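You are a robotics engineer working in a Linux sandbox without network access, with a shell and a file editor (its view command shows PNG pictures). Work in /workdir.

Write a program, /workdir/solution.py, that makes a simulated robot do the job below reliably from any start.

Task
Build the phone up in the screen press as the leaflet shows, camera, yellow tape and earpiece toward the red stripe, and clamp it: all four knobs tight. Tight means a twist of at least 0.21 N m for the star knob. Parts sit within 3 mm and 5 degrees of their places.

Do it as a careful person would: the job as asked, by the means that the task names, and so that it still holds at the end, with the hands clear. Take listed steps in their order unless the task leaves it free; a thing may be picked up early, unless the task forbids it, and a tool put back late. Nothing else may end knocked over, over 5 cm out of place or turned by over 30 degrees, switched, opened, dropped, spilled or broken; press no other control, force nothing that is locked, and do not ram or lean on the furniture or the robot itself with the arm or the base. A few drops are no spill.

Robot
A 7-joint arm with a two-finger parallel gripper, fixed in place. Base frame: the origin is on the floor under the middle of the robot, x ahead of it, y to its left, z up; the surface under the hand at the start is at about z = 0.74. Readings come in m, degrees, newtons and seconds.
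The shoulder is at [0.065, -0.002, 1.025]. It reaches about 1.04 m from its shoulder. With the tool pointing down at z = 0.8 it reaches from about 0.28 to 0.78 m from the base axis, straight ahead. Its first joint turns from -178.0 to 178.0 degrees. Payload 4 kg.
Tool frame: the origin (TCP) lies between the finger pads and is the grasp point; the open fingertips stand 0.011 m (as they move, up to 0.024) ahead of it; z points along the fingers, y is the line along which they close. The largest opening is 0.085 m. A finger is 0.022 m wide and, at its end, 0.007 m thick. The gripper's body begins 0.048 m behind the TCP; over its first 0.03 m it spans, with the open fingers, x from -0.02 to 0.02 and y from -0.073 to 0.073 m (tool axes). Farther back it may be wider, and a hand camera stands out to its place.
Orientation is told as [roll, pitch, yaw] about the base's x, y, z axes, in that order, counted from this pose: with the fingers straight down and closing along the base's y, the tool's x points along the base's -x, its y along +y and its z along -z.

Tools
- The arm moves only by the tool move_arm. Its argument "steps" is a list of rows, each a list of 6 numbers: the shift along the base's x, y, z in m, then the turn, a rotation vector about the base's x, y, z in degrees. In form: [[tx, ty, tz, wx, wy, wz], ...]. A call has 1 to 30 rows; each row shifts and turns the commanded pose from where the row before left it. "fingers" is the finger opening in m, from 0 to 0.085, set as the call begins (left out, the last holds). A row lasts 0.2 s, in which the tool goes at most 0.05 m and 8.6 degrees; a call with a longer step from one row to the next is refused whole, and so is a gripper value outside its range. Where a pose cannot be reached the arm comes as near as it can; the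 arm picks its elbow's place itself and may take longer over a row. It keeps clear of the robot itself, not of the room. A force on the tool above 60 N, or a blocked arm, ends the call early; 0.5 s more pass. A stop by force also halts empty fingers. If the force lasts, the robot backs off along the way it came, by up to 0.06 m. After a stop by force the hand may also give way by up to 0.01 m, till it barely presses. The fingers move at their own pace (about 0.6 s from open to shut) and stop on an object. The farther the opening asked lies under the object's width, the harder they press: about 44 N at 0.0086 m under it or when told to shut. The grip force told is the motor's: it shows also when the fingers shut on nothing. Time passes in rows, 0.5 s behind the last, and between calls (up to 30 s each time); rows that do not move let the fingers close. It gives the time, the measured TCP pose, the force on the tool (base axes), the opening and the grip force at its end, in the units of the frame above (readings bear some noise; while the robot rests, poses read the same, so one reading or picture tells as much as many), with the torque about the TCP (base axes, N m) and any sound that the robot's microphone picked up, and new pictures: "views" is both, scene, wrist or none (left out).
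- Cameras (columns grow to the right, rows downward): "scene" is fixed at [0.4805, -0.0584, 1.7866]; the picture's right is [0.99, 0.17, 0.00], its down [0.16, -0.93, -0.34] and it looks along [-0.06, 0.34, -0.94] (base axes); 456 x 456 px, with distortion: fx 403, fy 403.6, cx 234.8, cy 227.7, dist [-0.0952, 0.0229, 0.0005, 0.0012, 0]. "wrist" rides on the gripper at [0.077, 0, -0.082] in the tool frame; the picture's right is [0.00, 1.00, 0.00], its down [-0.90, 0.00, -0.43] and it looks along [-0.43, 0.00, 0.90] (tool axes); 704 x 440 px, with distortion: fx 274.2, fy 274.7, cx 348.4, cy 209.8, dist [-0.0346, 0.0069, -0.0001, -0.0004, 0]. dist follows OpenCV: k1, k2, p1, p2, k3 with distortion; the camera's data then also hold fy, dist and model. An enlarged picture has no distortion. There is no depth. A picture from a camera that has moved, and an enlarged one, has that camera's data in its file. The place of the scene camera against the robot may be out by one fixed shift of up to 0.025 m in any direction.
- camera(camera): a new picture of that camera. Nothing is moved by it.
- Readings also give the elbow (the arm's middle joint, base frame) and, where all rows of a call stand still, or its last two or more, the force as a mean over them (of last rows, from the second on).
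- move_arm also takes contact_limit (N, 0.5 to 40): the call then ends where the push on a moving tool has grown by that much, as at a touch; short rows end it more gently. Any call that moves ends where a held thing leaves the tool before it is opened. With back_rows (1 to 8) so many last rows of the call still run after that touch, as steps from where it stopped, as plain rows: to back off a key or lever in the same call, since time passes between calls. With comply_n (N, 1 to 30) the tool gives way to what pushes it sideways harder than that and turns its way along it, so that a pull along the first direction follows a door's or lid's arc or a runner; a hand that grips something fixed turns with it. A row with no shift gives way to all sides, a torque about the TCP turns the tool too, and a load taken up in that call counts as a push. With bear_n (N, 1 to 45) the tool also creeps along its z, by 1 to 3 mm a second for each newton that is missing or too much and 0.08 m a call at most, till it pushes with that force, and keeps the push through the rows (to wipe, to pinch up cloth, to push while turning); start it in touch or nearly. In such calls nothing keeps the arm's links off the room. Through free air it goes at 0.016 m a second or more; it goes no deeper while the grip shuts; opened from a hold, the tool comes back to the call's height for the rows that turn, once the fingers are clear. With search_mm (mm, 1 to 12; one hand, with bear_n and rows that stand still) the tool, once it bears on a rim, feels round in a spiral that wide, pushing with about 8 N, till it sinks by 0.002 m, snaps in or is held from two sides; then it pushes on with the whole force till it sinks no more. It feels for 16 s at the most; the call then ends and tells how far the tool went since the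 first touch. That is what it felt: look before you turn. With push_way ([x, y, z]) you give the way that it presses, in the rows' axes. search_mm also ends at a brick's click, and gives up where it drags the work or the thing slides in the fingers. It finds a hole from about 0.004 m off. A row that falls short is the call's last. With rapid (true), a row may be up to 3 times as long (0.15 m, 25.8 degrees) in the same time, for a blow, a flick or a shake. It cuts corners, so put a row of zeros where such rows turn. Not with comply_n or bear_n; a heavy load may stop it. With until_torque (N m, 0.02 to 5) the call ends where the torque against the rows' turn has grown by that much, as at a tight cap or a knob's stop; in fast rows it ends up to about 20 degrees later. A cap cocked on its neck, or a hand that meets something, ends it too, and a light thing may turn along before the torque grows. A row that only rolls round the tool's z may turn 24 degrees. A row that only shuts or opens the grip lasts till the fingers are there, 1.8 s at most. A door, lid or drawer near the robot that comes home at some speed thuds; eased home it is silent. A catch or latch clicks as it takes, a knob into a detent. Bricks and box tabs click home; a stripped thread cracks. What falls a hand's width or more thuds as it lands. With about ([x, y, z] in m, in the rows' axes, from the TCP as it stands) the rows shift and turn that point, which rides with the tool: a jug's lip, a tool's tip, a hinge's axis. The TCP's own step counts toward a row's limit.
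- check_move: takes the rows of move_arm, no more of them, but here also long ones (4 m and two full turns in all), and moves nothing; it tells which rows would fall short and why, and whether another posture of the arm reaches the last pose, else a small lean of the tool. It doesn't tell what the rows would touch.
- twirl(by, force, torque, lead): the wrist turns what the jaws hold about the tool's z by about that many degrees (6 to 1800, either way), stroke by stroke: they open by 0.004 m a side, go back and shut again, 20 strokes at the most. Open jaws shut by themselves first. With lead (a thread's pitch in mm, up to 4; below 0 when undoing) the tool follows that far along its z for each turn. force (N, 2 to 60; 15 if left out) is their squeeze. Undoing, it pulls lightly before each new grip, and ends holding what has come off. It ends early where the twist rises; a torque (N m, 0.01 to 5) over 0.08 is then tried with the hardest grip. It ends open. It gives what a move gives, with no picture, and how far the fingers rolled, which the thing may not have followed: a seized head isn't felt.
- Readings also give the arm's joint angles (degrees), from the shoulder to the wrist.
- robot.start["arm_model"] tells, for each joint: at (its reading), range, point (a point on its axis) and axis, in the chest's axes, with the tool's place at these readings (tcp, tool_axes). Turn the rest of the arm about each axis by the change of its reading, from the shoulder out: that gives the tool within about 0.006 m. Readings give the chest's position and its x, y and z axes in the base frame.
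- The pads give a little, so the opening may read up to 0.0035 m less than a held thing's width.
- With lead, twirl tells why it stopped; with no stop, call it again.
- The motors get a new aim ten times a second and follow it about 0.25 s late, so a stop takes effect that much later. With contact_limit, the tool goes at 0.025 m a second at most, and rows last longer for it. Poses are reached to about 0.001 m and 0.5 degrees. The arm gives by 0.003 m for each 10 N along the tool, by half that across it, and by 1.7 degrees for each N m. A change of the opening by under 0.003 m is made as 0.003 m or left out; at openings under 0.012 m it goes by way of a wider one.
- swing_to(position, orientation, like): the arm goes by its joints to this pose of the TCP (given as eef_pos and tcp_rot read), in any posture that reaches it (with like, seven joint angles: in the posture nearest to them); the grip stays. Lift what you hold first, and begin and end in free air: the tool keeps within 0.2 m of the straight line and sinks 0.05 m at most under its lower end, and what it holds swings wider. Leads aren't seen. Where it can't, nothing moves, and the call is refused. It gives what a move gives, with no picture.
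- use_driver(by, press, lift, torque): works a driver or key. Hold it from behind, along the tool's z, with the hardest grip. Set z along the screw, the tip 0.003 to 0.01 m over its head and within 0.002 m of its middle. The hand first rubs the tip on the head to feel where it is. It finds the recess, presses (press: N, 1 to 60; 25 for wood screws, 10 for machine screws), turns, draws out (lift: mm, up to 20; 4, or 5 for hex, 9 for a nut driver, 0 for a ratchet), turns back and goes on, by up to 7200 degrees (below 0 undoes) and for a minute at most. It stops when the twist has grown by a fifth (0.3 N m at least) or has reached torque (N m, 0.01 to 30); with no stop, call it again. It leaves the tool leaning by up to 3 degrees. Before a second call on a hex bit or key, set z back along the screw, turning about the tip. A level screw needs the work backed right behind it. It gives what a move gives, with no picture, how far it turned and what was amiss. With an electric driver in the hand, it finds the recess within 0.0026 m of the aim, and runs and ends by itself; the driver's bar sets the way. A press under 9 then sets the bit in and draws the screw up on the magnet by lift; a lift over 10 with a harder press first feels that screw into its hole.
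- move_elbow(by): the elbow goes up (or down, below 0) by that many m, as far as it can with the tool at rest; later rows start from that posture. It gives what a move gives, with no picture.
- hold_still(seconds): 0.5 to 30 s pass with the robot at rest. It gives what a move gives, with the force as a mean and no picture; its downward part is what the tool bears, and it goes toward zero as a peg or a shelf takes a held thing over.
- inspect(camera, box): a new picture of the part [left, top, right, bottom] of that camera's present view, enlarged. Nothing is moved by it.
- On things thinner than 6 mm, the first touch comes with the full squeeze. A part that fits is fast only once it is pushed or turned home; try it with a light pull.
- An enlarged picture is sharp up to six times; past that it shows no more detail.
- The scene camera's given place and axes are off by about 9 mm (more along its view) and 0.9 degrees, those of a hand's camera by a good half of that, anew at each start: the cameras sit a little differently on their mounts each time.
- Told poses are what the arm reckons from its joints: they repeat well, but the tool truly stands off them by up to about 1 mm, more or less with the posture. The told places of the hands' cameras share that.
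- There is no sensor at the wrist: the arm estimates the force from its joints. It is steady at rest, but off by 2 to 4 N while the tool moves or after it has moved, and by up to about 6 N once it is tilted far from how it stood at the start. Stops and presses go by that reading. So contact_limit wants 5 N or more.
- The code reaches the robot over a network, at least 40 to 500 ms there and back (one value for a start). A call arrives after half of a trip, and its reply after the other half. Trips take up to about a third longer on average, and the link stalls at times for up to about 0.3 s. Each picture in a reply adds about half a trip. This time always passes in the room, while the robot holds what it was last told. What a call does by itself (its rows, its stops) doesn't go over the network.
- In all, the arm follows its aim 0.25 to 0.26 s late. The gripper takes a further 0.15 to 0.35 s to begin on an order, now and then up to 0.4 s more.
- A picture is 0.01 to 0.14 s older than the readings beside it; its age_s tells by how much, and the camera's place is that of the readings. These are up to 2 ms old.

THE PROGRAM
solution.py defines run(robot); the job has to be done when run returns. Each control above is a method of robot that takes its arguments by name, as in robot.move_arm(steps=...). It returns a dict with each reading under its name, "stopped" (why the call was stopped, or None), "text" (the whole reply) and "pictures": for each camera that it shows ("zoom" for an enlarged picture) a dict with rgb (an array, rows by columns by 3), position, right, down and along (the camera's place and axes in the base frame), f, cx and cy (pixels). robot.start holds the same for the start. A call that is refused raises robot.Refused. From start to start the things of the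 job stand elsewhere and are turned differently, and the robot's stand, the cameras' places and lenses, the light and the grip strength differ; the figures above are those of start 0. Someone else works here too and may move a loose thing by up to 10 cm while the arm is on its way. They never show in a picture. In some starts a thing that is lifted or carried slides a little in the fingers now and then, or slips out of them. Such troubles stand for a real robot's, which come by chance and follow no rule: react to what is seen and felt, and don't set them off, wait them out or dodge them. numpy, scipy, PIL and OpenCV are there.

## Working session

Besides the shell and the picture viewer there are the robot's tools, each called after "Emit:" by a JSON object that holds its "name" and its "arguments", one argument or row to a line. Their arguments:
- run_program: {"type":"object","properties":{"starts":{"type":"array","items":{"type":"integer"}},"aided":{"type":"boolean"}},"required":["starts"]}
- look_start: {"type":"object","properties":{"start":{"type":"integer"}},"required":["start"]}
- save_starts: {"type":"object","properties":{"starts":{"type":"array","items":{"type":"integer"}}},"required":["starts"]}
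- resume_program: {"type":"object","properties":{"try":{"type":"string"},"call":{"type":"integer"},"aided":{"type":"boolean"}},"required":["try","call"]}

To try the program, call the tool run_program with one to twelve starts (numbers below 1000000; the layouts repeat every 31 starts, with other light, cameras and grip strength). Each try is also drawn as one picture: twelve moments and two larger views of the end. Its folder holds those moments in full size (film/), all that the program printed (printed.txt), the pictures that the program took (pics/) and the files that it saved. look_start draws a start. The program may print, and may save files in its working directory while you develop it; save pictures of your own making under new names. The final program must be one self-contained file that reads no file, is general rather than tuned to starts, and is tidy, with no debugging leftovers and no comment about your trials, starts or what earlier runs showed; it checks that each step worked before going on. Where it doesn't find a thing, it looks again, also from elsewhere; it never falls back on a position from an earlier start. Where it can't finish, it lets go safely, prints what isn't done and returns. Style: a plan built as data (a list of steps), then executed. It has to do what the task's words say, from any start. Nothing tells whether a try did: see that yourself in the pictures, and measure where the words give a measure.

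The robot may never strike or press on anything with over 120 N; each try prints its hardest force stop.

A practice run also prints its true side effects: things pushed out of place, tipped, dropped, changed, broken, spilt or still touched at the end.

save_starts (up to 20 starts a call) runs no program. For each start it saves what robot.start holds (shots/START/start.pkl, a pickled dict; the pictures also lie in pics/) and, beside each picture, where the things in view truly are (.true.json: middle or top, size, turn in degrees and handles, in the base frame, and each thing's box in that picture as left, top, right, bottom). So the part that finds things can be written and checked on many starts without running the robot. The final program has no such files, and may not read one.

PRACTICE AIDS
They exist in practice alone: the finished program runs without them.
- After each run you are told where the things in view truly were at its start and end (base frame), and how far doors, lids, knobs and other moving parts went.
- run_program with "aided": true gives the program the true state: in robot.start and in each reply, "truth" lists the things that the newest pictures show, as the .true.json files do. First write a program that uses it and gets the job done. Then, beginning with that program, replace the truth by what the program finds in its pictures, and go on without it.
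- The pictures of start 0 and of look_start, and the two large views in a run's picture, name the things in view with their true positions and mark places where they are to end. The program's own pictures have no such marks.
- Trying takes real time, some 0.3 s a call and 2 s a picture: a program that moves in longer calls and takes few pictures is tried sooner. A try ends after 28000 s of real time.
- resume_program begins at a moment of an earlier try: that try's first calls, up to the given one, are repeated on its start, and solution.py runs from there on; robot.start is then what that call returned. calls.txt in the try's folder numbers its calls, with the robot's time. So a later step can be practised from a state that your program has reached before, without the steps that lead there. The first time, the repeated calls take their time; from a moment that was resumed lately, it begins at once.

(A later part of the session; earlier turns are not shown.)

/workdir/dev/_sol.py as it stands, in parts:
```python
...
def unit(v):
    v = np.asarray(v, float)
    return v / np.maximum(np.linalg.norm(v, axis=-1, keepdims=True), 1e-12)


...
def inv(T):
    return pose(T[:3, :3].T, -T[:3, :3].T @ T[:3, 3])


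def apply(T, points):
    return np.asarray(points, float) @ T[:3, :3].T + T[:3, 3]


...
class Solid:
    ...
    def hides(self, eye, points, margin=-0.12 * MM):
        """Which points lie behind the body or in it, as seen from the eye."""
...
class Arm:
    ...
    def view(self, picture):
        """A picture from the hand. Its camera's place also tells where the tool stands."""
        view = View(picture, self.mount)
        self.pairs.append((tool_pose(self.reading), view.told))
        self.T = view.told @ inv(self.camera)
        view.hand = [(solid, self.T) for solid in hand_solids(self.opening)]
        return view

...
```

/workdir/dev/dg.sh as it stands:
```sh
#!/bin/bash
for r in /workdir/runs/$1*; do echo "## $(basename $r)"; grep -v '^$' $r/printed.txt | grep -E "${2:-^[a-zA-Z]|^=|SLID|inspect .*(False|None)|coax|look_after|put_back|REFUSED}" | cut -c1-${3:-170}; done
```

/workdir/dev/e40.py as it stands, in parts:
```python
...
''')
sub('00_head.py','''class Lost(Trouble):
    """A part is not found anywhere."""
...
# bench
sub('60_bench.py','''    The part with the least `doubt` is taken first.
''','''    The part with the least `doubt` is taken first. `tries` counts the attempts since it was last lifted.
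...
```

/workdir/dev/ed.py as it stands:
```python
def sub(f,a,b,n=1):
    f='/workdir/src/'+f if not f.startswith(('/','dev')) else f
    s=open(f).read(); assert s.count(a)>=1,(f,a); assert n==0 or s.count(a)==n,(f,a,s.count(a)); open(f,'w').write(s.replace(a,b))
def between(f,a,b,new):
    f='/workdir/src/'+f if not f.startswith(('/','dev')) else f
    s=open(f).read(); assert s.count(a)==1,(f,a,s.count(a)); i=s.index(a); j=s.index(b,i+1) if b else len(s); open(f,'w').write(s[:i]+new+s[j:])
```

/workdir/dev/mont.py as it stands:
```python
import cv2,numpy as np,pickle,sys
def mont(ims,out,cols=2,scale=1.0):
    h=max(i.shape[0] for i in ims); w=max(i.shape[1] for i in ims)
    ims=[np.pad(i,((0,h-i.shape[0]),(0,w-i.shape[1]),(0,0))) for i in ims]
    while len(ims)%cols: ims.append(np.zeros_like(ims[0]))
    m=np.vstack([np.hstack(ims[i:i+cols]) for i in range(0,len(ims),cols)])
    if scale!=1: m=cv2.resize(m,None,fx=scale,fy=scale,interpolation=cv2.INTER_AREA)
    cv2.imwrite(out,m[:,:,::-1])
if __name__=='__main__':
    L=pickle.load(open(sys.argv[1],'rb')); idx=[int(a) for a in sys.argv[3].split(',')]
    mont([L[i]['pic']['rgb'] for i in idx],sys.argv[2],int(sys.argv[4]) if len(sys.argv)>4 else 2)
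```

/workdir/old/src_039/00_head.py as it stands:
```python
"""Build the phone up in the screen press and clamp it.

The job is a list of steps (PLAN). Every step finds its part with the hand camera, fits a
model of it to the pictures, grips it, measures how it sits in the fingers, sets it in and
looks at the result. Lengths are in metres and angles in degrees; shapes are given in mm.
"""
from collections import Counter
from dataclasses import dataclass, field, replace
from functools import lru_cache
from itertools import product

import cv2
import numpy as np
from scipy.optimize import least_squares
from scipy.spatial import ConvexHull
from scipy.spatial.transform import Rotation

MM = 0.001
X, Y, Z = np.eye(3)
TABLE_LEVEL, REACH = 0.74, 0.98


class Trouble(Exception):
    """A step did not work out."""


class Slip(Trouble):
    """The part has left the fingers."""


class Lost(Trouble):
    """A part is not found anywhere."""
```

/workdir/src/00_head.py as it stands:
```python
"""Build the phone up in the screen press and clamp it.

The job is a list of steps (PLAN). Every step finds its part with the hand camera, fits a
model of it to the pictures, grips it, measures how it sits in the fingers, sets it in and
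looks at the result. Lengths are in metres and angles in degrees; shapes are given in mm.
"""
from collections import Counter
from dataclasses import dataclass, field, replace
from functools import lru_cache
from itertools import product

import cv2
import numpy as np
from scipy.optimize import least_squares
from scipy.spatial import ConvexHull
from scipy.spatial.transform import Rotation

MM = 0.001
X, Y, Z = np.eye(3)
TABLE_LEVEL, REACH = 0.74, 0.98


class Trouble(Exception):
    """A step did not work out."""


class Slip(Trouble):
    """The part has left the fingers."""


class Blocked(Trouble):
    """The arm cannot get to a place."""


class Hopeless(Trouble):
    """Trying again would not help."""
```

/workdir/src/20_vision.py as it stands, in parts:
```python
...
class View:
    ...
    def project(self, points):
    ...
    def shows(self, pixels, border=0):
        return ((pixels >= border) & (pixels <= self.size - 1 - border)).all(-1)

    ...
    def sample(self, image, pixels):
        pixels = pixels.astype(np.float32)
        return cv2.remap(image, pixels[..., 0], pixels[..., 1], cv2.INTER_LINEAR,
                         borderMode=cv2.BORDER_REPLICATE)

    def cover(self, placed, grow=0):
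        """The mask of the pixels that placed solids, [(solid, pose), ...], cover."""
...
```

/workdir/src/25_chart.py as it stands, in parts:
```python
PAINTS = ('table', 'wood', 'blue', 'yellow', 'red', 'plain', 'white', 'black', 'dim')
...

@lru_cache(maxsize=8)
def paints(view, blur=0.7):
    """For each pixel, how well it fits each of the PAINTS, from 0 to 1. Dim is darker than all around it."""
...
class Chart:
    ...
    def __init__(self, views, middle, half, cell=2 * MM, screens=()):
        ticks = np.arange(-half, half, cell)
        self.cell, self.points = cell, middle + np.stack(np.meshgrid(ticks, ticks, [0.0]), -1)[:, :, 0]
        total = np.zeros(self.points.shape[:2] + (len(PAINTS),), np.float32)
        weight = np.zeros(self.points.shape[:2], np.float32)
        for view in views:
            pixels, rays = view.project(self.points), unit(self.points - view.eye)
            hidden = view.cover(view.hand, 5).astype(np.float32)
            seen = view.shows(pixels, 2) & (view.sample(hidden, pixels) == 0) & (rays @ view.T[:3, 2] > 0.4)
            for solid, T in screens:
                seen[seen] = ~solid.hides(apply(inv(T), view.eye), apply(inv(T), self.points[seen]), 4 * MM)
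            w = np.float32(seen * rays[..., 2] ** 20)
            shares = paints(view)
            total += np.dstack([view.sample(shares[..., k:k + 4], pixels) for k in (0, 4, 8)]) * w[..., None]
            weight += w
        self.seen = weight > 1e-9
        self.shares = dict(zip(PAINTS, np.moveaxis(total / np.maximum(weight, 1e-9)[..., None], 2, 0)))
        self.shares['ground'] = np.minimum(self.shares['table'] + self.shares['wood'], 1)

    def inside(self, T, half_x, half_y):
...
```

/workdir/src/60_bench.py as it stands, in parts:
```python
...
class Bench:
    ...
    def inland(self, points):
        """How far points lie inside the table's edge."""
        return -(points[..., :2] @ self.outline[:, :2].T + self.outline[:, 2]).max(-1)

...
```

Emit:
{"name": "run_program", "arguments": {
  "starts": [1,4,13,14,15,11,12,16,17,18,19,33]
}}

```text
start 1: the program did not end by itself; ended at 88 s after 42 calls; force stops 0; side effects: none; picture: runs/040_start1/film.png
truly, at the start (base frame, m): gold phone housing middle [0.144, 0.496, 0.76], turned -41.0 degrees; blue logic board middle [0.053, 0.615, 0.758], turned -41.0 degrees; flat phone battery middle [0.125, 0.698, 0.758], turned -41.0 degrees; new phone screen middle [0.203, 0.564, 0.758], turned -41.0 degrees; orange pressure pad middle [0.262, 0.632, 0.76], turned -41.0 degrees; blue corner stop middle [0.433, 0.447, 0.751], turned 15.0 degrees; blue corner stop middle [0.475, 0.027, 0.751], turned -149.0 degrees; blue corner stop middle [0.375, 0.135, 0.746], turned -69.0 degrees; blue corner stop middle [0.628, -0.029, 0.748], turned -41.0 degrees; clamp bar middle [0.518, 0.295, 0.761], turned -45.0 degrees; clamp bar middle [0.557, 0.256, 0.761], turned -45.0 degrees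; yellow spacer middle [0.528, 0.161, 0.753], turned 116.0 degrees; yellow spacer middle [0.662, 0.09, 0.753], turned 14.0 degrees; yellow spacer middle [0.668, 0.217, 0.753], turned -93.0 degrees; yellow spacer middle [0.61, 0.17, 0.753], turned 63.0 degrees; star knob middle [0.339, 0.262, 0.75], turned -76.0 degrees
truly, at the end (base frame, m): gold phone housing middle [0.144, 0.496, 0.76], turned -41.0 degrees; blue logic board middle [0.053, 0.615, 0.758], turned -41.0 degrees; flat phone battery middle [0.125, 0.698, 0.758], turned -41.0 degrees; new phone screen middle [0.203, 0.564, 0.758], turned -41.0 degrees; orange pressure pad middle [0.262, 0.632, 0.76], turned -41.0 degrees; blue corner stop middle [0.433, 0.447, 0.751], turned 15.0 degrees; blue corner stop middle [0.475, 0.027, 0.751], turned -149.0 degrees; blue corner stop middle [0.375, 0.135, 0.746], turned -69.0 degrees; blue corner stop middle [0.628, -0.029, 0.748], turned -41.0 degrees; clamp bar middle [0.518, 0.295, 0.761], turned -45.0 degrees; clamp bar middle [0.557, 0.256, 0.761], turned -45.0 degrees; yellow spacer middle [0.528, 0.161, 0.753], turned 116.0 degrees; yellow spacer middle [0.662, 0.09, 0.753], turned 14.0 degrees; yellow spacer middle [0.668, 0.217, 0.753], turned -93.0 degrees; yellow spacer middle [0.61, 0.17, 0.753], turned 63.0 degrees; star knob middle [0.339, 0.262, 0.75], turned -76.0 degrees

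start 4: the program did not end by itself; ended at 82 s after 42 calls; force stops 0; side effects: none; picture: runs/040_start4/film.png
truly, at the start (base frame, m): gold phone housing middle [0.196, 0.417, 0.76], turned -54.0 degrees; blue logic board middle [0.133, 0.553, 0.758], turned -54.0 degrees; flat phone battery middle [0.221, 0.619, 0.758], turned -54.0 degrees; new phone screen middle [0.268, 0.471, 0.758], turned -54.0 degrees; orange pressure pad middle [0.341, 0.524, 0.76], turned -54.0 degrees; blue corner stop middle [0.353, 0.267, 0.75], turned 173.0 degrees; blue corner stop middle [0.587, 0.325, 0.751], turned -176.0 degrees; blue corner stop middle [0.394, 0.101, 0.746], turned -19.0 degrees; blue corner stop middle [0.762, -0.041, 0.746], turned 114.0 degrees; clamp bar middle [0.601, 0.234, 0.761], turned -47.0 degrees; clamp bar middle [0.639, 0.193, 0.761], turned -47.0 degrees; yellow spacer middle [0.848, 0.211, 0.745], turned 152.0 degrees; yellow spacer middle [0.5, 0.009, 0.745], turned -166.0 degrees; yellow spacer middle [0.716, -0.133, 0.745], turned -108.0 degrees; yellow spacer middle [0.704, 0.273, 0.749], turned -42.0 degrees; star knob middle [0.354, 0.219, 0.75], turned -50.0 degrees
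truly, at the end (base frame, m): gold phone housing middle [0.196, 0.417, 0.76], turned -54.0 degrees; blue logic board middle [0.133, 0.553, 0.758], turned -54.0 degrees; flat phone battery middle [0.221, 0.619, 0.758], turned -54.0 degrees; new phone screen middle [0.268, 0.471, 0.758], turned -54.0 degrees; orange pressure pad middle [0.341, 0.524, 0.76], turned -54.0 degrees; blue corner stop middle [0.353, 0.267, 0.75], turned 173.0 degrees; blue corner stop middle [0.587, 0.325, 0.751], turned -176.0 degrees; blue corner stop middle [0.394, 0.101, 0.746], turned -19.0 degrees; blue corner stop middle [0.762, -0.041, 0.746], turned 114.0 degrees; clamp bar middle [0.601, 0.234, 0.761], turned -47.0 degrees; clamp bar middle [0.639, 0.193, 0.761], turned -47.0 degrees; yellow spacer middle [0.848, 0.211, 0.745], turned 152.0 degrees; yellow spacer middle [0.5, 0.009, 0.745], turned -166.0 degrees; yellow spacer middle [0.716, -0.133, 0.745], turned -108.0 degrees; yellow spacer middle [0.704, 0.273, 0.749], turned -42.0 degrees; star knob middle [0.354, 0.219, 0.75], turned -50.0 degrees
 calibrate #42 p13 [439.2 326.5 758.8] yaw -44.7 tilt 0.0

start 13: the simulator could not run this start; take another

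start 14: the program did not end by itself; ended at 85 s after 39 calls; force stops 0; side effects: none; picture: runs/040_start14/film.png
truly, at the start (base frame, m): gold phone housing middle [0.152, 0.502, 0.76], turned -43.0 degrees; blue logic board middle [0.065, 0.625, 0.758], turned -43.0 degrees; flat phone battery middle [0.141, 0.705, 0.758], turned -43.0 degrees; new phone screen middle [0.214, 0.568, 0.758], turned -43.0 degrees; orange pressure pad middle [0.275, 0.633, 0.76], turned -43.0 degrees; blue corner stop middle [0.334, 0.258, 0.751], turned 178.0 degrees; blue corner stop middle [0.765, 0.152, 0.751], turned -99.0 degrees; blue corner stop middle [0.508, 0.347, 0.746], turned 145.0 degrees; blue corner stop middle [0.697, 0.382, 0.748], turned 132.0 degrees; clamp bar middle [0.583, 0.34, 0.761], turned -47.0 degrees; clamp bar middle [0.621, 0.299, 0.761], turned -47.0 degrees; yellow spacer middle [0.518, 0.466, 0.745], turned -63.0 degrees; yellow spacer middle [0.319, 0.376, 0.745], turned -62.0 degrees; yellow spacer middle [0.303, 0.309, 0.745], turned 122.0 degrees; yellow spacer middle [0.607, -0.006, 0.745], turned 75.0 degrees; star knob middle [0.443, 0.51, 0.75], turned -139.0 degrees
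truly, at the end (base frame, m): gold phone housing middle [0.152, 0.502, 0.76], turned -43.0 degrees; blue logic board middle [0.065, 0.625, 0.758], turned -43.0 degrees; flat phone battery middle [0.141, 0.705, 0.758], turned -43.0 degrees; new phone screen middle [0.214, 0.568, 0.758], turned -43.0 degrees; orange pressure pad middle [0.275, 0.633, 0.76], turned -43.0 degrees; blue corner stop middle [0.334, 0.258, 0.751], turned 178.0 degrees; blue corner stop middle [0.765, 0.152, 0.751], turned -99.0 degrees; blue corner stop middle [0.508, 0.347, 0.746], turned 145.0 degrees; blue corner stop middle [0.697, 0.382, 0.748], turned 132.0 degrees; clamp bar middle [0.583, 0.34, 0.761], turned -47.0 degrees; clamp bar middle [0.621, 0.299, 0.761], turned -47.0 degrees; yellow spacer middle [0.518, 0.466, 0.745], turned -63.0 degrees; yellow spacer middle [0.319, 0.376, 0.745], turned -62.0 degrees; yellow spacer middle [0.303, 0.309, 0.745], turned 122.0 degrees; yellow spacer middle [0.607, -0.006, 0.745], turned 75.0 degrees; star knob middle [0.443, 0.51, 0.75], turned -139.0 degrees
 calibrate #39 p12 [402.  430.4 757.5] yaw -43.8 tilt 0.0

start 15: the program did not end by itself; ended at 1076 s after 498 calls; force stops 0; side effects: none; picture: runs/040_start15/film.png
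truly, at the start (base frame, m): gold phone housing middle [0.273, 0.439, 0.76], turned -41.0 degrees; blue logic board middle [0.181, 0.558, 0.758], turned -41.0 degrees; flat phone battery middle [0.253, 0.641, 0.758], turned -41.0 degrees; new phone screen middle [0.332, 0.507, 0.758], turned -41.0 degrees; orange pressure pad middle [0.39, 0.575, 0.76], turned -41.0 degrees; blue corner stop middle [0.291, 0.294, 0.751], turned -170.0 degrees; blue corner stop middle [0.459, 0.215, 0.754], turned 120.0 degrees; blue corner stop middle [0.479, 0.188, 0.746], turned 171.0 degrees; blue corner stop middle [0.696, -0.027, 0.751], turned -71.0 degrees; clamp bar middle [0.624, 0.26, 0.761], turned -45.0 degrees; clamp bar middle [0.663, 0.22, 0.761], turned -45.0 degrees; yellow spacer middle [0.617, 0.352, 0.745], turned -107.0 degrees; yellow spacer middle [0.718, -0.07, 0.745], turned -162.0 degrees; yellow spacer middle [0.382, 0.304, 0.745], turned -95.0 degrees; yellow spacer middle [0.507, 0.201, 0.749], turned 46.0 degrees; star knob middle [0.842, 0.227, 0.75], turned -57.0 degrees
truly, at the end (base frame, m): gold phone housing middle [0.273, 0.439, 0.76], turned -41.0 degrees; blue logic board middle [0.181, 0.558, 0.758], turned -41.0 degrees; flat phone battery middle [0.253, 0.641, 0.758], turned -41.0 degrees; new phone screen middle [0.332, 0.507, 0.758], turned -41.0 degrees; orange pressure pad middle [0.39, 0.575, 0.76], turned -41.0 degrees; blue corner stop middle [0.537, 0.337, 0.76], turned -45.0 degrees; blue corner stop middle [0.494, 0.4, 0.768], turned -134.0 degrees; blue corner stop middle [0.451, 0.424, 0.76], turned 45.0 degrees; blue corner stop middle [0.411, 0.384, 0.76], turned 135.0 degrees; clamp bar middle [0.624, 0.26, 0.761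], turned -45.0 degrees; clamp bar middle [0.663, 0.22, 0.761], turned -45.0 degrees; yellow spacer middle [0.617, 0.352, 0.745], turned -107.0 degrees; yellow spacer middle [0.718, -0.07, 0.745], turned -162.0 degrees; yellow spacer middle [0.382, 0.304, 0.745], turned -95.0 degrees; yellow spacer middle [0.507, 0.201, 0.749], turned 46.0 degrees; star knob middle [0.842, 0.227, 0.75], turned -57.0 degrees
inspect #291 p82 True
 examine_small #298 p85 STOP True [474.9 182.7 750. ] yaw -7.1 tilt 42.7
 choose #298 p85 w21+6 29>14 down [ 57.2 634.  750.6] yaw 25.8 tilt 26.7
 regard #310 p87 0.84 [-0.09  0.08 -0.    0.   -0.02 -0.01]
 pick #312 p87 op 21.1 grip 22
 regard #317 p88 SLID 0.90 [-0.48  0.15  2.64  0.03 -0.69 -0.04]
 let_go #319 [-487.4 -103.    -8. ] yaw 70.8 tilt 26.6 F [ 1.3 -1.4  1.3]
 examine_small #331 p91 STOP True [ 54.2 644.1 750. ] yaw 0.3 tilt 42.7
 choose #331 p91 w30+12 13>31 down [ 57.2 634.  754.2] yaw 25.8 tilt 26.7
 regard #342 p93 0.69 [-0.22 -0.13 -0.05  0.    0.01 -0.01]
 pick #344 p93 op 29.6 grip 26
   REFUSED swing_to it found no way there; nothing moved
 regard #351 p94 0.78 [ 0.27  0.06 -0.1  -0.01 -0.05 -0.05]
 let_go #353 [-487.4 -102.3   -3.9] yaw 70.8 tilt 26.7 F [ 0.8 -0.4  0.6]
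 examine_small #366 p97 STOP True [ 57.9 647.3 750. ] yaw -3.8 tilt 42.7
 choose #366 p97 w21+6 29>17 down [ 63.3 634.  752.3] yaw 73.7 tilt 44.5
 regard #378 p99 0.63 [-0.23  0.06 -0.01 -0.   -0.01 -0.  ]
 pick #380 p99 op 20.8 grip 25
 regard #385 p100 0.72 [-0.03 -0.02  0.   -0.    0.03  0.1 ]
 let_go #387 [-482.8  -98.3   -6.6] yaw 118.8 tilt 44.4 F [ 0.2  1.5 -1.7]
 examine_small #399 p103 STOP True [ 69.  643.1 750. ] yaw 74.3 tilt 42.7
 choose #399 p103 w21+6 29>17 down [ 63.7 645.5 752.9] yaw -154.9 tilt 47.7
 regard #411 p105 0.52 [ 0.    0.59 -0.    0.01 -0.02 -0.06]
 pick #413 p105 op 20.8 grip 21
   REFUSED swing_to it found no way there; nothing moved
 regard #418 p106 0.73 [ 0.07 -0.42 -0.22  0.02  0.87  0.22]
 let_go #420 [-490.6  -89.3   -5.5] yaw -109.9 tilt 47.7 F [-1.5 -0.8  0.3]
 examine_small #433 p109 STOP True [ 69.8 637.6 750. ] yaw 174.0 tilt 42.7
 choose #433 p109 w30+12 23>20 seat
 regard #445 p111 0.89 [-0.28  0.01 -0.12 -0.01 -0.01  0.02]
 pick #447 p111 op 29.6 grip 25
 regard #452 p112 0.68 [-0.29  0.09  0.1  -0.01 -0.06 -0.07]
 sight #453 p113 0.96 [-0.12 -0.49 -0.13] [ 0. -0. -0.]
 settle #454 p113 0.19
 regard #455 p114 0.64 [ 0.01 -0.01 -0.01 -0.   -0.05 -0.06]
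 sight #456 p115 0.91 [-0.04 -0.54 -0.08] [ 0. -0. -0.]
 lower #462 p115 short -0.1 lag [0.35 0.4  1.99] F [-1.7 -1.5  2.1]
 regard #464 p116 0.67 [ 0.37 -0.26 -0.13  0.01  0.03  0.06]
 let_go #464 [-65.8  32.5   0.2] yaw -90.0 tilt 0.2 F [-1.8 -1.5  2.2]
 sight #469 p117 0.96 [ 0.08 -0.37 -0.2 ] [ 0. -0. -0.]
 sight #476 p119 0.94 [-0.33  0.41  0.04] [ 0.  0. -0.]
 measure #477 p120 0.79 high 0.2 [-0.07  0.18 -0.23] [1.2 1.2 0.3]
 inspect #477 p120 True

start 11: the program ran to its end; ended at 3309 s after 1281 calls; force stops 0; side effects: none; picture: runs/040_start11/film.png
truly, at the start (base frame, m): gold phone housing middle [0.245, 0.451, 0.76], turned -48.0 degrees; blue logic board middle [0.169, 0.58, 0.758], turned -48.0 degrees; flat phone battery middle [0.251, 0.654, 0.758], turned -48.0 degrees; new phone screen middle [0.312, 0.511, 0.758], turned -48.0 degrees; orange pressure pad middle [0.379, 0.571, 0.76], turned -48.0 degrees; blue corner stop middle [0.888, 0.038, 0.751], turned 170.0 degrees; blue corner stop middle [0.456, 0.24, 0.751], turned -13.0 degrees; blue corner stop middle [0.588, 0.14, 0.754], turned 171.0 degrees; blue corner stop middle [0.709, -0.09, 0.749], turned -67.0 degrees; clamp bar middle [0.659, 0.225, 0.761], turned -45.0 degrees; clamp bar middle [0.699, 0.185, 0.761], turned -45.0 degrees; yellow spacer middle [0.621, 0.378, 0.745], turned 3.0 degrees; yellow spacer middle [0.826, 0.126, 0.753], turned -29.0 degrees; yellow spacer middle [0.602, 0.239, 0.747], turned 170.0 degrees; yellow spacer middle [0.748, 0.16, 0.753], turned 146.0 degrees; star knob middle [0.656, 0.092, 0.758], turned 102.0 degrees
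truly, at the end (base frame, m): gold phone housing middle [0.509, 0.325, 0.762], turned -45.0 degrees; new phone screen middle [0.509, 0.325, 0.767], turned -45.0 degrees; orange pressure pad middle [0.509, 0.325, 0.774], turned 135.0 degrees; blue corner stop middle [0.446, 0.348, 0.76], turned 135.0 degrees; blue corner stop middle [0.486, 0.389, 0.76], turned 45.0 degrees; blue corner stop middle [0.572, 0.302, 0.76], turned -45.0 degrees; blue corner stop middle [0.533, 0.262, 0.76], turned -135.0 degrees; clamp bar middle [0.486, 0.348, 0.783], turned 136.0 degrees; clamp bar middle [0.531, 0.303, 0.783], turned -45.0 degrees; yellow spacer middle [0.498, 0.27, 0.793], turned -49.0 degrees; yellow spacer middle [0.52, 0.38, 0.793], turned 79.0 degrees; yellow spacer middle [0.565, 0.336, 0.793], turned 103.0 degrees; star knob middle [0.52, 0.381, 0.808], turned -112.0 degrees; star knob middle [0.499, 0.269, 0.808], turned -163.0 degrees; star knob middle [0.565, 0.336, 0.808], turned 80.0 degrees; star knob middle [0.453, 0.315, 0.808], turned 21.0 degrees

start 12: the program ran to its end; ended at 3554 s after 1293 calls; force stops 0; side effects: none; picture: runs/040_start12/film.png
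truly, at the start (base frame, m): gold phone housing middle [0.125, 0.431, 0.76], turned -42.0 degrees; blue logic board middle [0.036, 0.551, 0.758], turned -42.0 degrees; flat phone battery middle [0.109, 0.633, 0.758], turned -42.0 degrees; new phone screen middle [0.185, 0.498, 0.758], turned -42.0 degrees; orange pressure pad middle [0.245, 0.565, 0.76], turned -42.0 degrees; blue corner stop middle [0.264, 0.226, 0.751], turned 26.0 degrees; blue corner stop middle [0.664, 0.015, 0.751], turned -44.0 degrees; blue corner stop middle [0.482, 0.129, 0.759], turned -136.0 degrees; blue corner stop middle [0.329, 0.111, 0.748], turned 46.0 degrees; clamp bar middle [0.482, 0.26, 0.761], turned -45.0 degrees; clamp bar middle [0.522, 0.221, 0.761], turned -45.0 degrees; yellow spacer middle [0.641, 0.08, 0.753], turned -149.0 degrees; yellow spacer middle [0.596, 0.325, 0.745], turned 88.0 degrees; yellow spacer middle [0.705, 0.069, 0.745], turned 59.0 degrees; yellow spacer middle [0.518, 0.119, 0.753], turned 52.0 degrees; star knob middle [0.598, 0.044, 0.758], turned -166.0 degrees
truly, at the end (base frame, m): gold phone housing middle [0.333, 0.361, 0.762], turned -45.0 degrees; new phone screen middle [0.332, 0.36, 0.767], turned -45.0 degrees; orange pressure pad middle [0.333, 0.361, 0.774], turned -45.0 degrees; blue corner stop middle [0.309, 0.424, 0.76], turned 45.0 degrees; blue corner stop middle [0.396, 0.337, 0.76], turned -45.0 degrees; blue corner stop middle [0.356, 0.298, 0.76], turned -135.0 degrees; blue corner stop middle [0.269, 0.384, 0.76], turned 134.0 degrees; clamp bar middle [0.356, 0.338, 0.783], turned 135.0 degrees; clamp bar middle [0.311, 0.383, 0.783], turned 135.0 degrees; yellow spacer middle [0.343, 0.416, 0.793], turned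 73.0 degrees; yellow spacer middle [0.389, 0.371, 0.793], turned 87.0 degrees; yellow spacer middle [0.277, 0.35, 0.793], turned -91.0 degrees; yellow spacer middle [0.322, 0.305, 0.793], turned -4.0 degrees; star knob middle [0.277, 0.35, 0.808], turned 66.0 degrees; star knob middle [0.343, 0.416, 0.808], turned -109.0 degrees; star knob middle [0.388, 0.371, 0.808], turned 152.0 degrees

start 16: the simulator could not run this start; take another

start 17: the simulator could not run this start; take another

start 18: the program ran to its end; ended at 3624 s after 1293 calls; force stops 0; side effects: none; picture: runs/040_start18/film.png
truly, at the start (base frame, m): gold phone housing middle [0.27, 0.382, 0.76], turned -42.0 degrees; blue logic board middle [0.18, 0.502, 0.758], turned -42.0 degrees; flat phone battery middle [0.253, 0.585, 0.758], turned -42.0 degrees; new phone screen middle [0.329, 0.45, 0.758], turned -42.0 degrees; orange pressure pad middle [0.389, 0.517, 0.76], turned -42.0 degrees; blue corner stop middle [0.673, -0.135, 0.751], turned -78.0 degrees; blue corner stop middle [0.577, 0.296, 0.75], turned -105.0 degrees; blue corner stop middle [0.442, 0.121, 0.746], turned 20.0 degrees; blue corner stop middle [0.672, 0.02, 0.759], turned -41.0 degrees; clamp bar middle [0.624, 0.189, 0.761], turned -45.0 degrees; clamp bar middle [0.663, 0.15, 0.761], turned -45.0 degrees; yellow spacer middle [0.5, 0.432, 0.745], turned -89.0 degrees; yellow spacer middle [0.848, -0.098, 0.745], turned -54.0 degrees; yellow spacer middle [0.571, 0.099, 0.753], turned -119.0 degrees; yellow spacer middle [0.882, 0.117, 0.745], turned 79.0 degrees; star knob middle [0.601, 0.334, 0.75], turned 96.0 degrees
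truly, at the end (base frame, m): gold phone housing middle [0.474, 0.289, 0.762], turned -45.0 degrees; new phone screen middle [0.475, 0.289, 0.767], turned -45.0 degrees; orange pressure pad middle [0.475, 0.29, 0.774], turned -45.0 degrees; blue corner stop middle [0.411, 0.313, 0.76], turned 135.0 degrees; blue corner stop middle [0.537, 0.267, 0.761], turned -45.0 degrees; blue corner stop middle [0.451, 0.353, 0.76], turned 46.0 degrees; blue corner stop middle [0.498, 0.227, 0.76], turned -135.0 degrees; clamp bar middle [0.452, 0.313, 0.783], turned 135.0 degrees; clamp bar middle [0.497, 0.267, 0.783], turned -46.0 degrees; yellow spacer middle [0.529, 0.3, 0.793], turned -123.0 degrees; yellow spacer middle [0.484, 0.345, 0.794], turned -52.0 degrees; yellow spacer middle [0.463, 0.234, 0.793], turned -11.0 degrees; yellow spacer middle [0.419, 0.28, 0.793], turned -91.0 degrees; star knob middle [0.418, 0.279, 0.808], turned -2.0 degrees; star knob middle [0.53, 0.3, 0.808], turned 51.0 degrees; star knob middle [0.484, 0.346, 0.809], turned 67.0 degrees

start 19: the program ran to its end; ended at 3032 s after 1120 calls; force stops 0; side effects: none; picture: runs/040_start19/film.png
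truly, at the start (base frame, m): gold phone housing middle [0.146, 0.558, 0.76], turned -51.0 degrees; blue logic board middle [0.077, 0.691, 0.758], turned -51.0 degrees; flat phone battery middle [0.162, 0.76, 0.758], turned -51.0 degrees; new phone screen middle [0.216, 0.615, 0.758], turned -51.0 degrees; orange pressure pad middle [0.286, 0.672, 0.76], turned -51.0 degrees; blue corner stop middle [0.632, 0.148, 0.759], turned -142.0 degrees; blue corner stop middle [0.706, 0.194, 0.759], turned -123.0 degrees; blue corner stop middle [0.64, 0.029, 0.751], turned -110.0 degrees; blue corner stop middle [0.522, 0.074, 0.746], turned -30.0 degrees; clamp bar middle [0.553, 0.331, 0.761], turned -45.0 degrees; clamp bar middle [0.593, 0.291, 0.761], turned -45.0 degrees; yellow spacer middle [0.723, 0.249, 0.753], turned -131.0 degrees; yellow spacer middle [0.651, 0.223, 0.753], turned -96.0 degrees; yellow spacer middle [0.606, 0.213, 0.753], turned 80.0 degrees; yellow spacer middle [0.734, 0.413, 0.745], turned -44.0 degrees; star knob middle [0.413, 0.275, 0.75], turned -22.0 degrees
truly, at the end (base frame, m): gold phone housing middle [0.403, 0.431, 0.762], turned -45.0 degrees; new phone screen middle [0.404, 0.432, 0.767], turned -45.0 degrees; orange pressure pad middle [0.403, 0.431, 0.774], turned 135.0 degrees; blue corner stop middle [0.467, 0.408, 0.76], turned -45.0 degrees; blue corner stop middle [0.38, 0.495, 0.76], turned 45.0 degrees; blue corner stop middle [0.34, 0.454, 0.76], turned 135.0 degrees; blue corner stop middle [0.427, 0.368, 0.76], turned -136.0 degrees; clamp bar middle [0.426, 0.409, 0.783], turned -46.0 degrees; clamp bar middle [0.38, 0.454, 0.783], turned 135.0 degrees; yellow spacer middle [0.392, 0.376, 0.793], turned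 -112.0 degrees; yellow spacer middle [0.414, 0.487, 0.793], turned -58.0 degrees; yellow spacer middle [0.348, 0.421, 0.793], turned 46.0 degrees; yellow spacer middle [0.459, 0.442, 0.793], turned 121.0 degrees; star knob middle [0.393, 0.375, 0.808], turned -66.0 degrees; star knob middle [0.414, 0.487, 0.808], turned 114.0 degrees; star knob middle [0.459, 0.442, 0.808], turned 176.0 degrees

start 33: the program ran to its end; ended at 3155 s after 1146 calls; force stops 0; side effects: none; picture: runs/040_start33/film.png
truly, at the start (base frame, m): gold phone housing middle [0.126, 0.516, 0.76], turned -41.0 degrees; blue logic board middle [0.035, 0.635, 0.758], turned -41.0 degrees; flat phone battery middle [0.107, 0.718, 0.758], turned -41.0 degrees; new phone screen middle [0.185, 0.584, 0.758], turned -41.0 degrees; orange pressure pad middle [0.244, 0.652, 0.76], turned -41.0 degrees; blue corner stop middle [0.511, 0.185, 0.759], turned -137.0 degrees; blue corner stop middle [0.554, 0.268, 0.759], turned 165.0 degrees; blue corner stop middle [0.61, 0.015, 0.751], turned 121.0 degrees; blue corner stop middle [0.497, 0.018, 0.751], turned 120.0 degrees; clamp bar middle [0.482, 0.331, 0.761], turned -45.0 degrees; clamp bar middle [0.522, 0.291, 0.761], turned -45.0 degrees; yellow spacer middle [0.333, 0.282, 0.745], turned -69.0 degrees; yellow spacer middle [0.71, 0.291, 0.745], turned -123.0 degrees; yellow spacer middle [0.734, 0.101, 0.745], turned 125.0 degrees; yellow spacer middle [0.603, 0.215, 0.753], turned -135.0 degrees; star knob middle [0.192, 0.357, 0.75], turned -93.0 degrees
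truly, at the end (base frame, m): gold phone housing middle [0.333, 0.431, 0.762], turned -45.0 degrees; new phone screen middle [0.333, 0.432, 0.767], turned -45.0 degrees; orange pressure pad middle [0.332, 0.431, 0.774], turned 134.0 degrees; blue corner stop middle [0.355, 0.368, 0.761], turned -133.0 degrees; blue corner stop middle [0.309, 0.494, 0.76], turned 45.0 degrees; blue corner stop middle [0.269, 0.455, 0.761], turned 138.0 degrees; blue corner stop middle [0.396, 0.408, 0.76], turned -45.0 degrees; clamp bar middle [0.355, 0.409, 0.783], turned -46.0 degrees; clamp bar middle [0.309, 0.455, 0.783], turned -45.0 degrees; yellow spacer middle [0.322, 0.376, 0.793], turned -83.0 degrees; yellow spacer middle [0.387, 0.442, 0.793], turned -10.0 degrees; yellow spacer middle [0.276, 0.422, 0.793], turned 120.0 degrees; yellow spacer middle [0.342, 0.487, 0.793], turned 158.0 degrees; star knob middle [0.277, 0.421, 0.808], turned 78.0 degrees; star knob middle [0.322, 0.375, 0.808], turned -134.0 degrees; star knob middle [0.388, 0.442, 0.808], turned -21.0 degrees
```

```bash
cd /workdir; free -m; cat /sys/fs/cgroup/memory.max /sys/fs/cgroup/memory.peak /sys/fs/cgroup/memory.events 2>/dev/null; dmesg 2>/dev/null | tail -5; for s in 1 4 14 15; do ls -la runs/040_start$s | head -12; tail -3 runs/040_start$s/calls.txt | cut -c1-200; done; df -h /workdir | tail -1; dev/dg.sh 040 '^[a-zA-Z]{2}[^n]|^t |SLID|inspect .*(False|None)|coax|look_after|put_back'
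```

```text
               total        used        free      shared  buff/cache   available
Mem:            3984         384        3176          13         665        3599
Swap:              0           0           0
total 1376
drwxr-xr-x  4 agent agent    4096 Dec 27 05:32 .
drwxr-xr-x 88 agent agent    4096 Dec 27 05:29 ..
-rw-r--r--  1 agent agent     790 Jan  1  1970 calls.txt
drwxr-xr-x  2 agent agent    4096 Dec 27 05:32 film
-rw-r--r--  1 agent agent 1264606 Jan  1  1970 film.png
drwxr-xr-x  2 agent agent    4096 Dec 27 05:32 pics
-rw-r--r--  1 agent agent       0 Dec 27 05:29 printed.txt
-rw-r--r--  1 agent agent  120273 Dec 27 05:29 solution.py
40 86.7 s swing_to
41 88.0 s hold_still
42 88.3 s inspect
total 1364
drwxr-xr-x  4 agent agent    4096 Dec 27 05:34 .
drwxr-xr-x 88 agent agent    4096 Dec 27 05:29 ..
-rw-r--r--  1 agent agent     787 Jan  1  1970 calls.txt
drwxr-xr-x  2 agent agent    4096 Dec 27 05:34 film
-rw-r--r--  1 agent agent 1246201 Jan  1  1970 film.png
drwxr-xr-x  2 agent agent    4096 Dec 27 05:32 pics
-rw-r--r--  1 agent agent      58 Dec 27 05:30 printed.txt
-rw-r--r--  1 agent agent  120273 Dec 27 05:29 solution.py
40 80.7 s swing_to
41 81.9 s hold_still
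42 82.0 s inspect
total 1352
drwxr-xr-x  4 agent agent    4096 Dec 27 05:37 .
drwxr-xr-x 88 agent agent    4096 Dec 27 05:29 ..
-rw-r--r--  1 agent agent     730 Jan  1  1970 calls.txt
drwxr-xr-x  2 agent agent    4096 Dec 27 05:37 film
-rw-r--r--  1 agent agent 1235541 Jan  1  1970 film.png
drwxr-xr-x  2 agent agent    4096 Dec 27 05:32 pics
-rw-r--r--  1 agent agent      58 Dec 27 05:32 printed.txt
-rw-r--r--  1 agent agent  120273 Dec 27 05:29 solution.py
37 83.3 s swing_to
38 84.8 s hold_still
39 85.1 s inspect
total 1320
drwxr-xr-x  4 agent agent    4096 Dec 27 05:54 .
drwxr-xr-x 88 agent agent    4096 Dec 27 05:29 ..
-rw-r--r--  1 agent agent   10266 Jan  1  1970 calls.txt
drwxr-xr-x  2 agent agent    4096 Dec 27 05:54 film
-rw-r--r--  1 agent agent 1183657 Jan  1  1970 film.png
drwxr-xr-x  2 agent agent   12288 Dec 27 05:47 pics
-rw-r--r--  1 agent agent    5946 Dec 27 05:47 printed.txt
-rw-r--r--  1 agent agent  120273 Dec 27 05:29 solution.py
491 1074.0 s swing_to
492 1075.4 s hold_still
493 1075.7 s camera
/dev/vda        252G  9.7G   72G  12% /
## 040_start1
## 040_start11
 regard #294 p75 SLID 0.72 [-0.46  0.13  1.73  0.1   7.57 -0.09]
 regard #345 p89 SLID 0.84 [-0.06  0.02  0.93  0.23  0.07 -0.13]
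 regard #401 p105 SLID 0.72 [-0.31 -0.02  4.08  0.47  0.13 -0.47]
 regard #490 p136 SLID 0.92 [ 0.05  0.01  2.71  0.14  0.12 -0.28]
looking for a part: no place to look from
t 3309.0 real 3058.659401655197 cpu 231.605037873
## 040_start12
 regard #70 p21 SLID 0.64 [-0.12  0.19  0.34 -0.4  -3.56 -0.21]
corner stops: the part is not where it was; trying again
corner stops: the part is not where it was; trying again
corner stops: the part does not sit in the fingers as it should; trying again
 look_after #369 p90 
 look_after #852 p229 
spacers: the part slipped out of the fingers; trying again
t 3553.7 real 3169.783627510071 cpu 237.713615386
## 040_start13
 look_after #82 p25 
corner stops: the part slipped out of the fingers; trying again
 look_after #269 p73 
corner stops: the part slipped out of the fingers; trying again
 regard #584 p162 SLID 0.89 [ 0.14 -0.15 -1.12 -0.01 -0.25 -0.19]
## 040_start14
## 040_start15
corner stops: the fingers met something on their way to the part; trying again
 regard #165 p56 SLID 0.82 [ 0.21 -0.52 -0.54  0.34  6.41  0.58]
 look_after #241 p68 
corner stops: the part slipped out of the fingers; trying again
 regard #317 p88 SLID 0.90 [-0.48  0.15  2.64  0.03 -0.69 -0.04]
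## 040_start16
 regard #123 p34 SLID 0.66 [ 0.12  0.25 -0.28  0.24 -2.11 -0.62]
 regard #327 p80 SLID 0.79 [-0.01 -0.27  0.03 -0.65  2.2  -0.94]
 regard #578 p159 SLID 0.90 [-0.    0.07 -1.29  0.   -0.06  0.24]
## 040_start17
 regard #64 p19 SLID 0.75 [ 0.19  0.77 -0.4   0.14 -3.95  0.78]
 inspect #138 p41 None
 look_after #141 p42 
corner stops: the part does not sit in its seat; trying again
 regard #386 p102 SLID 0.92 [ 0.09 -0.04  1.59  0.54 -0.13  0.15]
 regard #578 p162 SLID 0.87 [ 0.17  0.24 -1.03 -0.    0.54  0.  ]
 regard #790 p221 SLID 0.88 [-0.11 -0.   -2.3  -0.    0.76 -0.01]
## 040_start18
 regard #195 p49 SLID 0.70 [-1.77 -0.06  2.66 -0.1  10.16  0.11]
 regard #363 p89 SLID 0.68 [ 0.14 -0.21  0.13 -0.11 -4.08  0.38]
 regard #1017 p279 SLID 0.72 [ 0.15 -0.23 -1.07 -0.06 -0.86  0.02]
 regard #1115 p308 SLID 0.74 [ 0.01 -0.05 -1.05 12.01  1.68 -0.18]
 regard #1149 p314 SLID 0.84 [ 1.01 -0.24 -1.54 -0.09  2.82  0.03]
 regard #1192 p324 SLID 0.71 [ 0.51 -0.16 -0.62 -0.11 -2.73 -0.49]
t 3623.6 real 3204.636470079422 cpu 249.237190878
## 040_start19
t 3031.5 real 2908.0521652698517 cpu 211.160045624
## 040_start33
 regard #63 p19 SLID 0.72 [ 0.01  0.58 -0.2  -0.12 -3.29  0.71]
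 regard #74 p22 SLID 0.78 [-0.24  0.22  0.9   0.2   6.16 -0.86]
 regard #333 p96 SLID 0.80 [ 0.08  0.39 -1.53 -0.57 -0.34  0.29]
t 3154.7 real 3138.4171438217163 cpu 241.066680045
## 040_start4
```

```bash
cd /workdir && cat dev/viz.py | head -50; for s in 13 16 17; do tail -2 runs/040_start$s/printed.txt | cut -c1-150; ls runs/040_start$s; done
```

```text
import cv2,numpy as np,pickle,glob,os,sys
sys.path.insert(0,'/workdir/dev')
from mont import mont
def load(upto='99'):
    src=''.join(open(f).read() for f in sorted(glob.glob('/workdir/src/*.py')) if os.path.basename(f)[:2]<=upto)
    open('/workdir/dev/_sol.py','w').write(src)
    import importlib,_sol; importlib.reload(_sol); return _sol
def overlay(S,view,items,others=(),gamma=0.7,reach=None):
    im=np.ascontiguousarray((255*(view.rgb/255.)**gamma).astype('u1'))
    for shape,T in items:
        p,px,n,t=S.edges_in_view(shape,T,view,others)
        for a,b in zip(px,n):
            cv2.circle(im,tuple(np.int32(a*16)),14,(0,255,0),-1,cv2.LINE_AA,4)
        if reach:
            m=S.match(shape,T,view,reach*1e-3,others); e=m.errors(T)*m.scale
            for a,b,k,w in zip(px,n,e,m.weights):
                if w<0.15: cv2.circle(im,tuple(np.int32(a*16)),24,(255,0,255),-1,cv2.LINE_AA,4)
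                else: cv2.line(im,tuple(np.int32(a*16)),tuple(np.int32((a-b*k)*16)),(255,0,0),1,cv2.LINE_AA,4)
    return im
def rectify(S,view,T,x0,x1,y0,y1,z,res=8,grid=10):
    xs=np.arange(x0,x1,1/res); ys=np.arange(y1,y0,-1/res); A,B=np.meshgrid(xs,ys)
    im=view.sample(view.rgb,view.project(S.apply(T,np.stack([A,B,0*A+z],-1)*1e-3)))
    im=np.ascontiguousarray((255*(im/255.)**0.7).astype('u1'))
    if grid:
        for g in range(int(np.ceil(x0/grid))*grid,int(x1),grid):
            u=int(round((g-x0)*res)); im[::4,u]=(255,255,0); cv2.putText(im,str(g),(u+1,10),0,.35,(255,0,0))
        for g in range(int(np.ceil(y0/grid))*grid,int(y1),grid):
            u=min(int(round((y1-g)*res)),len(ys)-1); im[u,::4]=(255,255,0); cv2.putText(im,str(g),(0,u-1),0,.35,(255,0,0))
    return im
def views_of(S,L,mount=None):
    for l in L:
        if l['pic']['rgb'] is None: l['pic']['rgb']=cv2.imdecode(l['png'],1)
    return [S.View(l['pic'],l['mount'] if mount is None else mount,[(h,l['T']) for h in S.hand_solids(l['opening'])]) for l in L]
def bench_of(S,d):
    b=S.Bench(np.array([.06,0,1.025])); b.level,b.outline=d['level'],d['outline']
    b.fixtures={getattr(S,k):v for k,v in d['fixtures'].items()}
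    b.loose=[S.Thing(getattr(S,k),T,m) for k,T,m in d['loose']]; b.built=[S.Thing(getattr(S,k),T,m) for k,T,m in d['built']]
    return b
def run_of(f): return pickle.load(open(f+'/log.pkl','rb')),pickle.load(open(f+'/extra.pkl','rb'))
COL=np.array([(0,140,120),(200,150,90),(0,0,255),(255,255,0),(255,0,0),(128,128,128),(127,127,127),(-128,-128,-128),(120,-100,120)],float)
def paint(S,ch): return np.ascontiguousarray(np.clip(np.dstack([ch.shares[p] for p in S.PAINTS])@COL,0,255).astype('u1')[::-1])
 sight #811 p227 0.97 [-0.21 -0.05 -0.08] [-0. -0. -0.]
 sight #817 p229 0.98 [-0.26  0.05  0.02] [-0. -0. -0.]
pics
printed.txt
solution.py
 sight #854 p236 0.96 [-1.1   0.49 -0.09] [-0.  0.  0.]
 sight #860 p238 0.95 [-0.68  0.75 -0.05] [-0.  0.  0.]
pics
printed.txt
solution.py
 sight #810 p226 0.98 [ 0.76  0.22 -0.19] [-0. -0. -0.]
 sight #816 p228 0.87 [-0.1  -0.16 -0.16] [-0. -0.  0.]
pics
printed.txt
solution.py
```

```bash
cd /workdir/dev && cat > e41.py <<'EOF'
from ed import *
between('25_chart.py','        for view in views:\n            pixels, rays','        self.shares[\'ground\']','''        for view in views:
            hidden, shares = np.float32(view.cover(view.hand, 5)), paints(view)
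            for band in (slice(first, first + 150) for first in range(0, len(ticks), 150)):
                points = self.points[band]
                pixels, rays = view.project(points), unit(points - view.eye)
                seen = view.shows(pixels, 2) & (view.sample(hidden, pixels) == 0) & (rays @ view.T[:3, 2] > 0.4)
                for solid, T in screens:
                    seen[seen] = ~solid.hides(apply(inv(T), view.eye), apply(inv(T), points[seen]), 4 * MM)
                w = np.float32(seen * rays[..., 2] ** 20)
                total[band] += np.dstack([view.sample(shares[..., k:k + 4], pixels) for k in (0, 4, 8)]) * w[..., None]
                weight[band] += w
        total /= np.maximum(weight, 1e-9)[..., None]
        self.seen, self.shares = weight > 1e-9, dict(zip(PAINTS, np.moveaxis(total, 2, 0)))
''')
sub('60_bench.py','return -(points[..., :2] @ self.outline[:, :2].T + self.outline[:, 2]).max(-1)',
 'return reduce(np.minimum, (-a * points[..., 0] - b * points[..., 1] - c for a, b, c in self.outline))')
sub('00_head.py','from functools import lru_cache','from functools import lru_cache, reduce')
sub('25_chart.py','@lru_cache(maxsize=8)\ndef paints','@lru_cache(maxsize=4)\ndef paints')
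EOF
python3 e41.py; cd ..; python3 dev/mem.py
```

```text
import 109756 kB peak 109756 kB 0.7s
loaded 211448 kB peak 211448 kB 0.8s
6
fixtures 278384 kB peak 313016 kB 3.5s
calibrate 402964 kB peak 402964 kB 4.5s
freed 278448 kB peak 402788 kB 4.5s
fixtures2 309120 kB peak 335252 kB 7.0s
parts 324312 kB peak 394820 kB 13.2s
[('HOUSING', array([146., 566.])), ('BOARD', array([ 73., 698.])), ('BATTERY', array([159., 770.])), ('SCREEN', array([216., 624.])), ('PAD', array([286., 682.])), ('BAR', array([560., 338.])), ('BAR', array([600., 298.])), ('STOP', array([719., 195.])), ('STOP', array([639., 149.])), ('STOP', array([649.,  29.])), ('STOP', array([529.,  74.])), ('KNOB', array([558., 460.])), ('KNOB', array([418., 282.])), ('KNOB', array([769., 111.])), ('KNOB', array([472., 123.])), ('SPACER', array([657., 228.])), ('SPACER', array([728., 254.])), ('SPACER', array([612., 218.])), ('SPACER', array([731., 419.]))]
freed 324312 kB peak 324312 kB 13.3s
True
identify 327552 kB peak 327552 kB 14.3s
choose 327680 kB peak 327680 kB 17.8s
```

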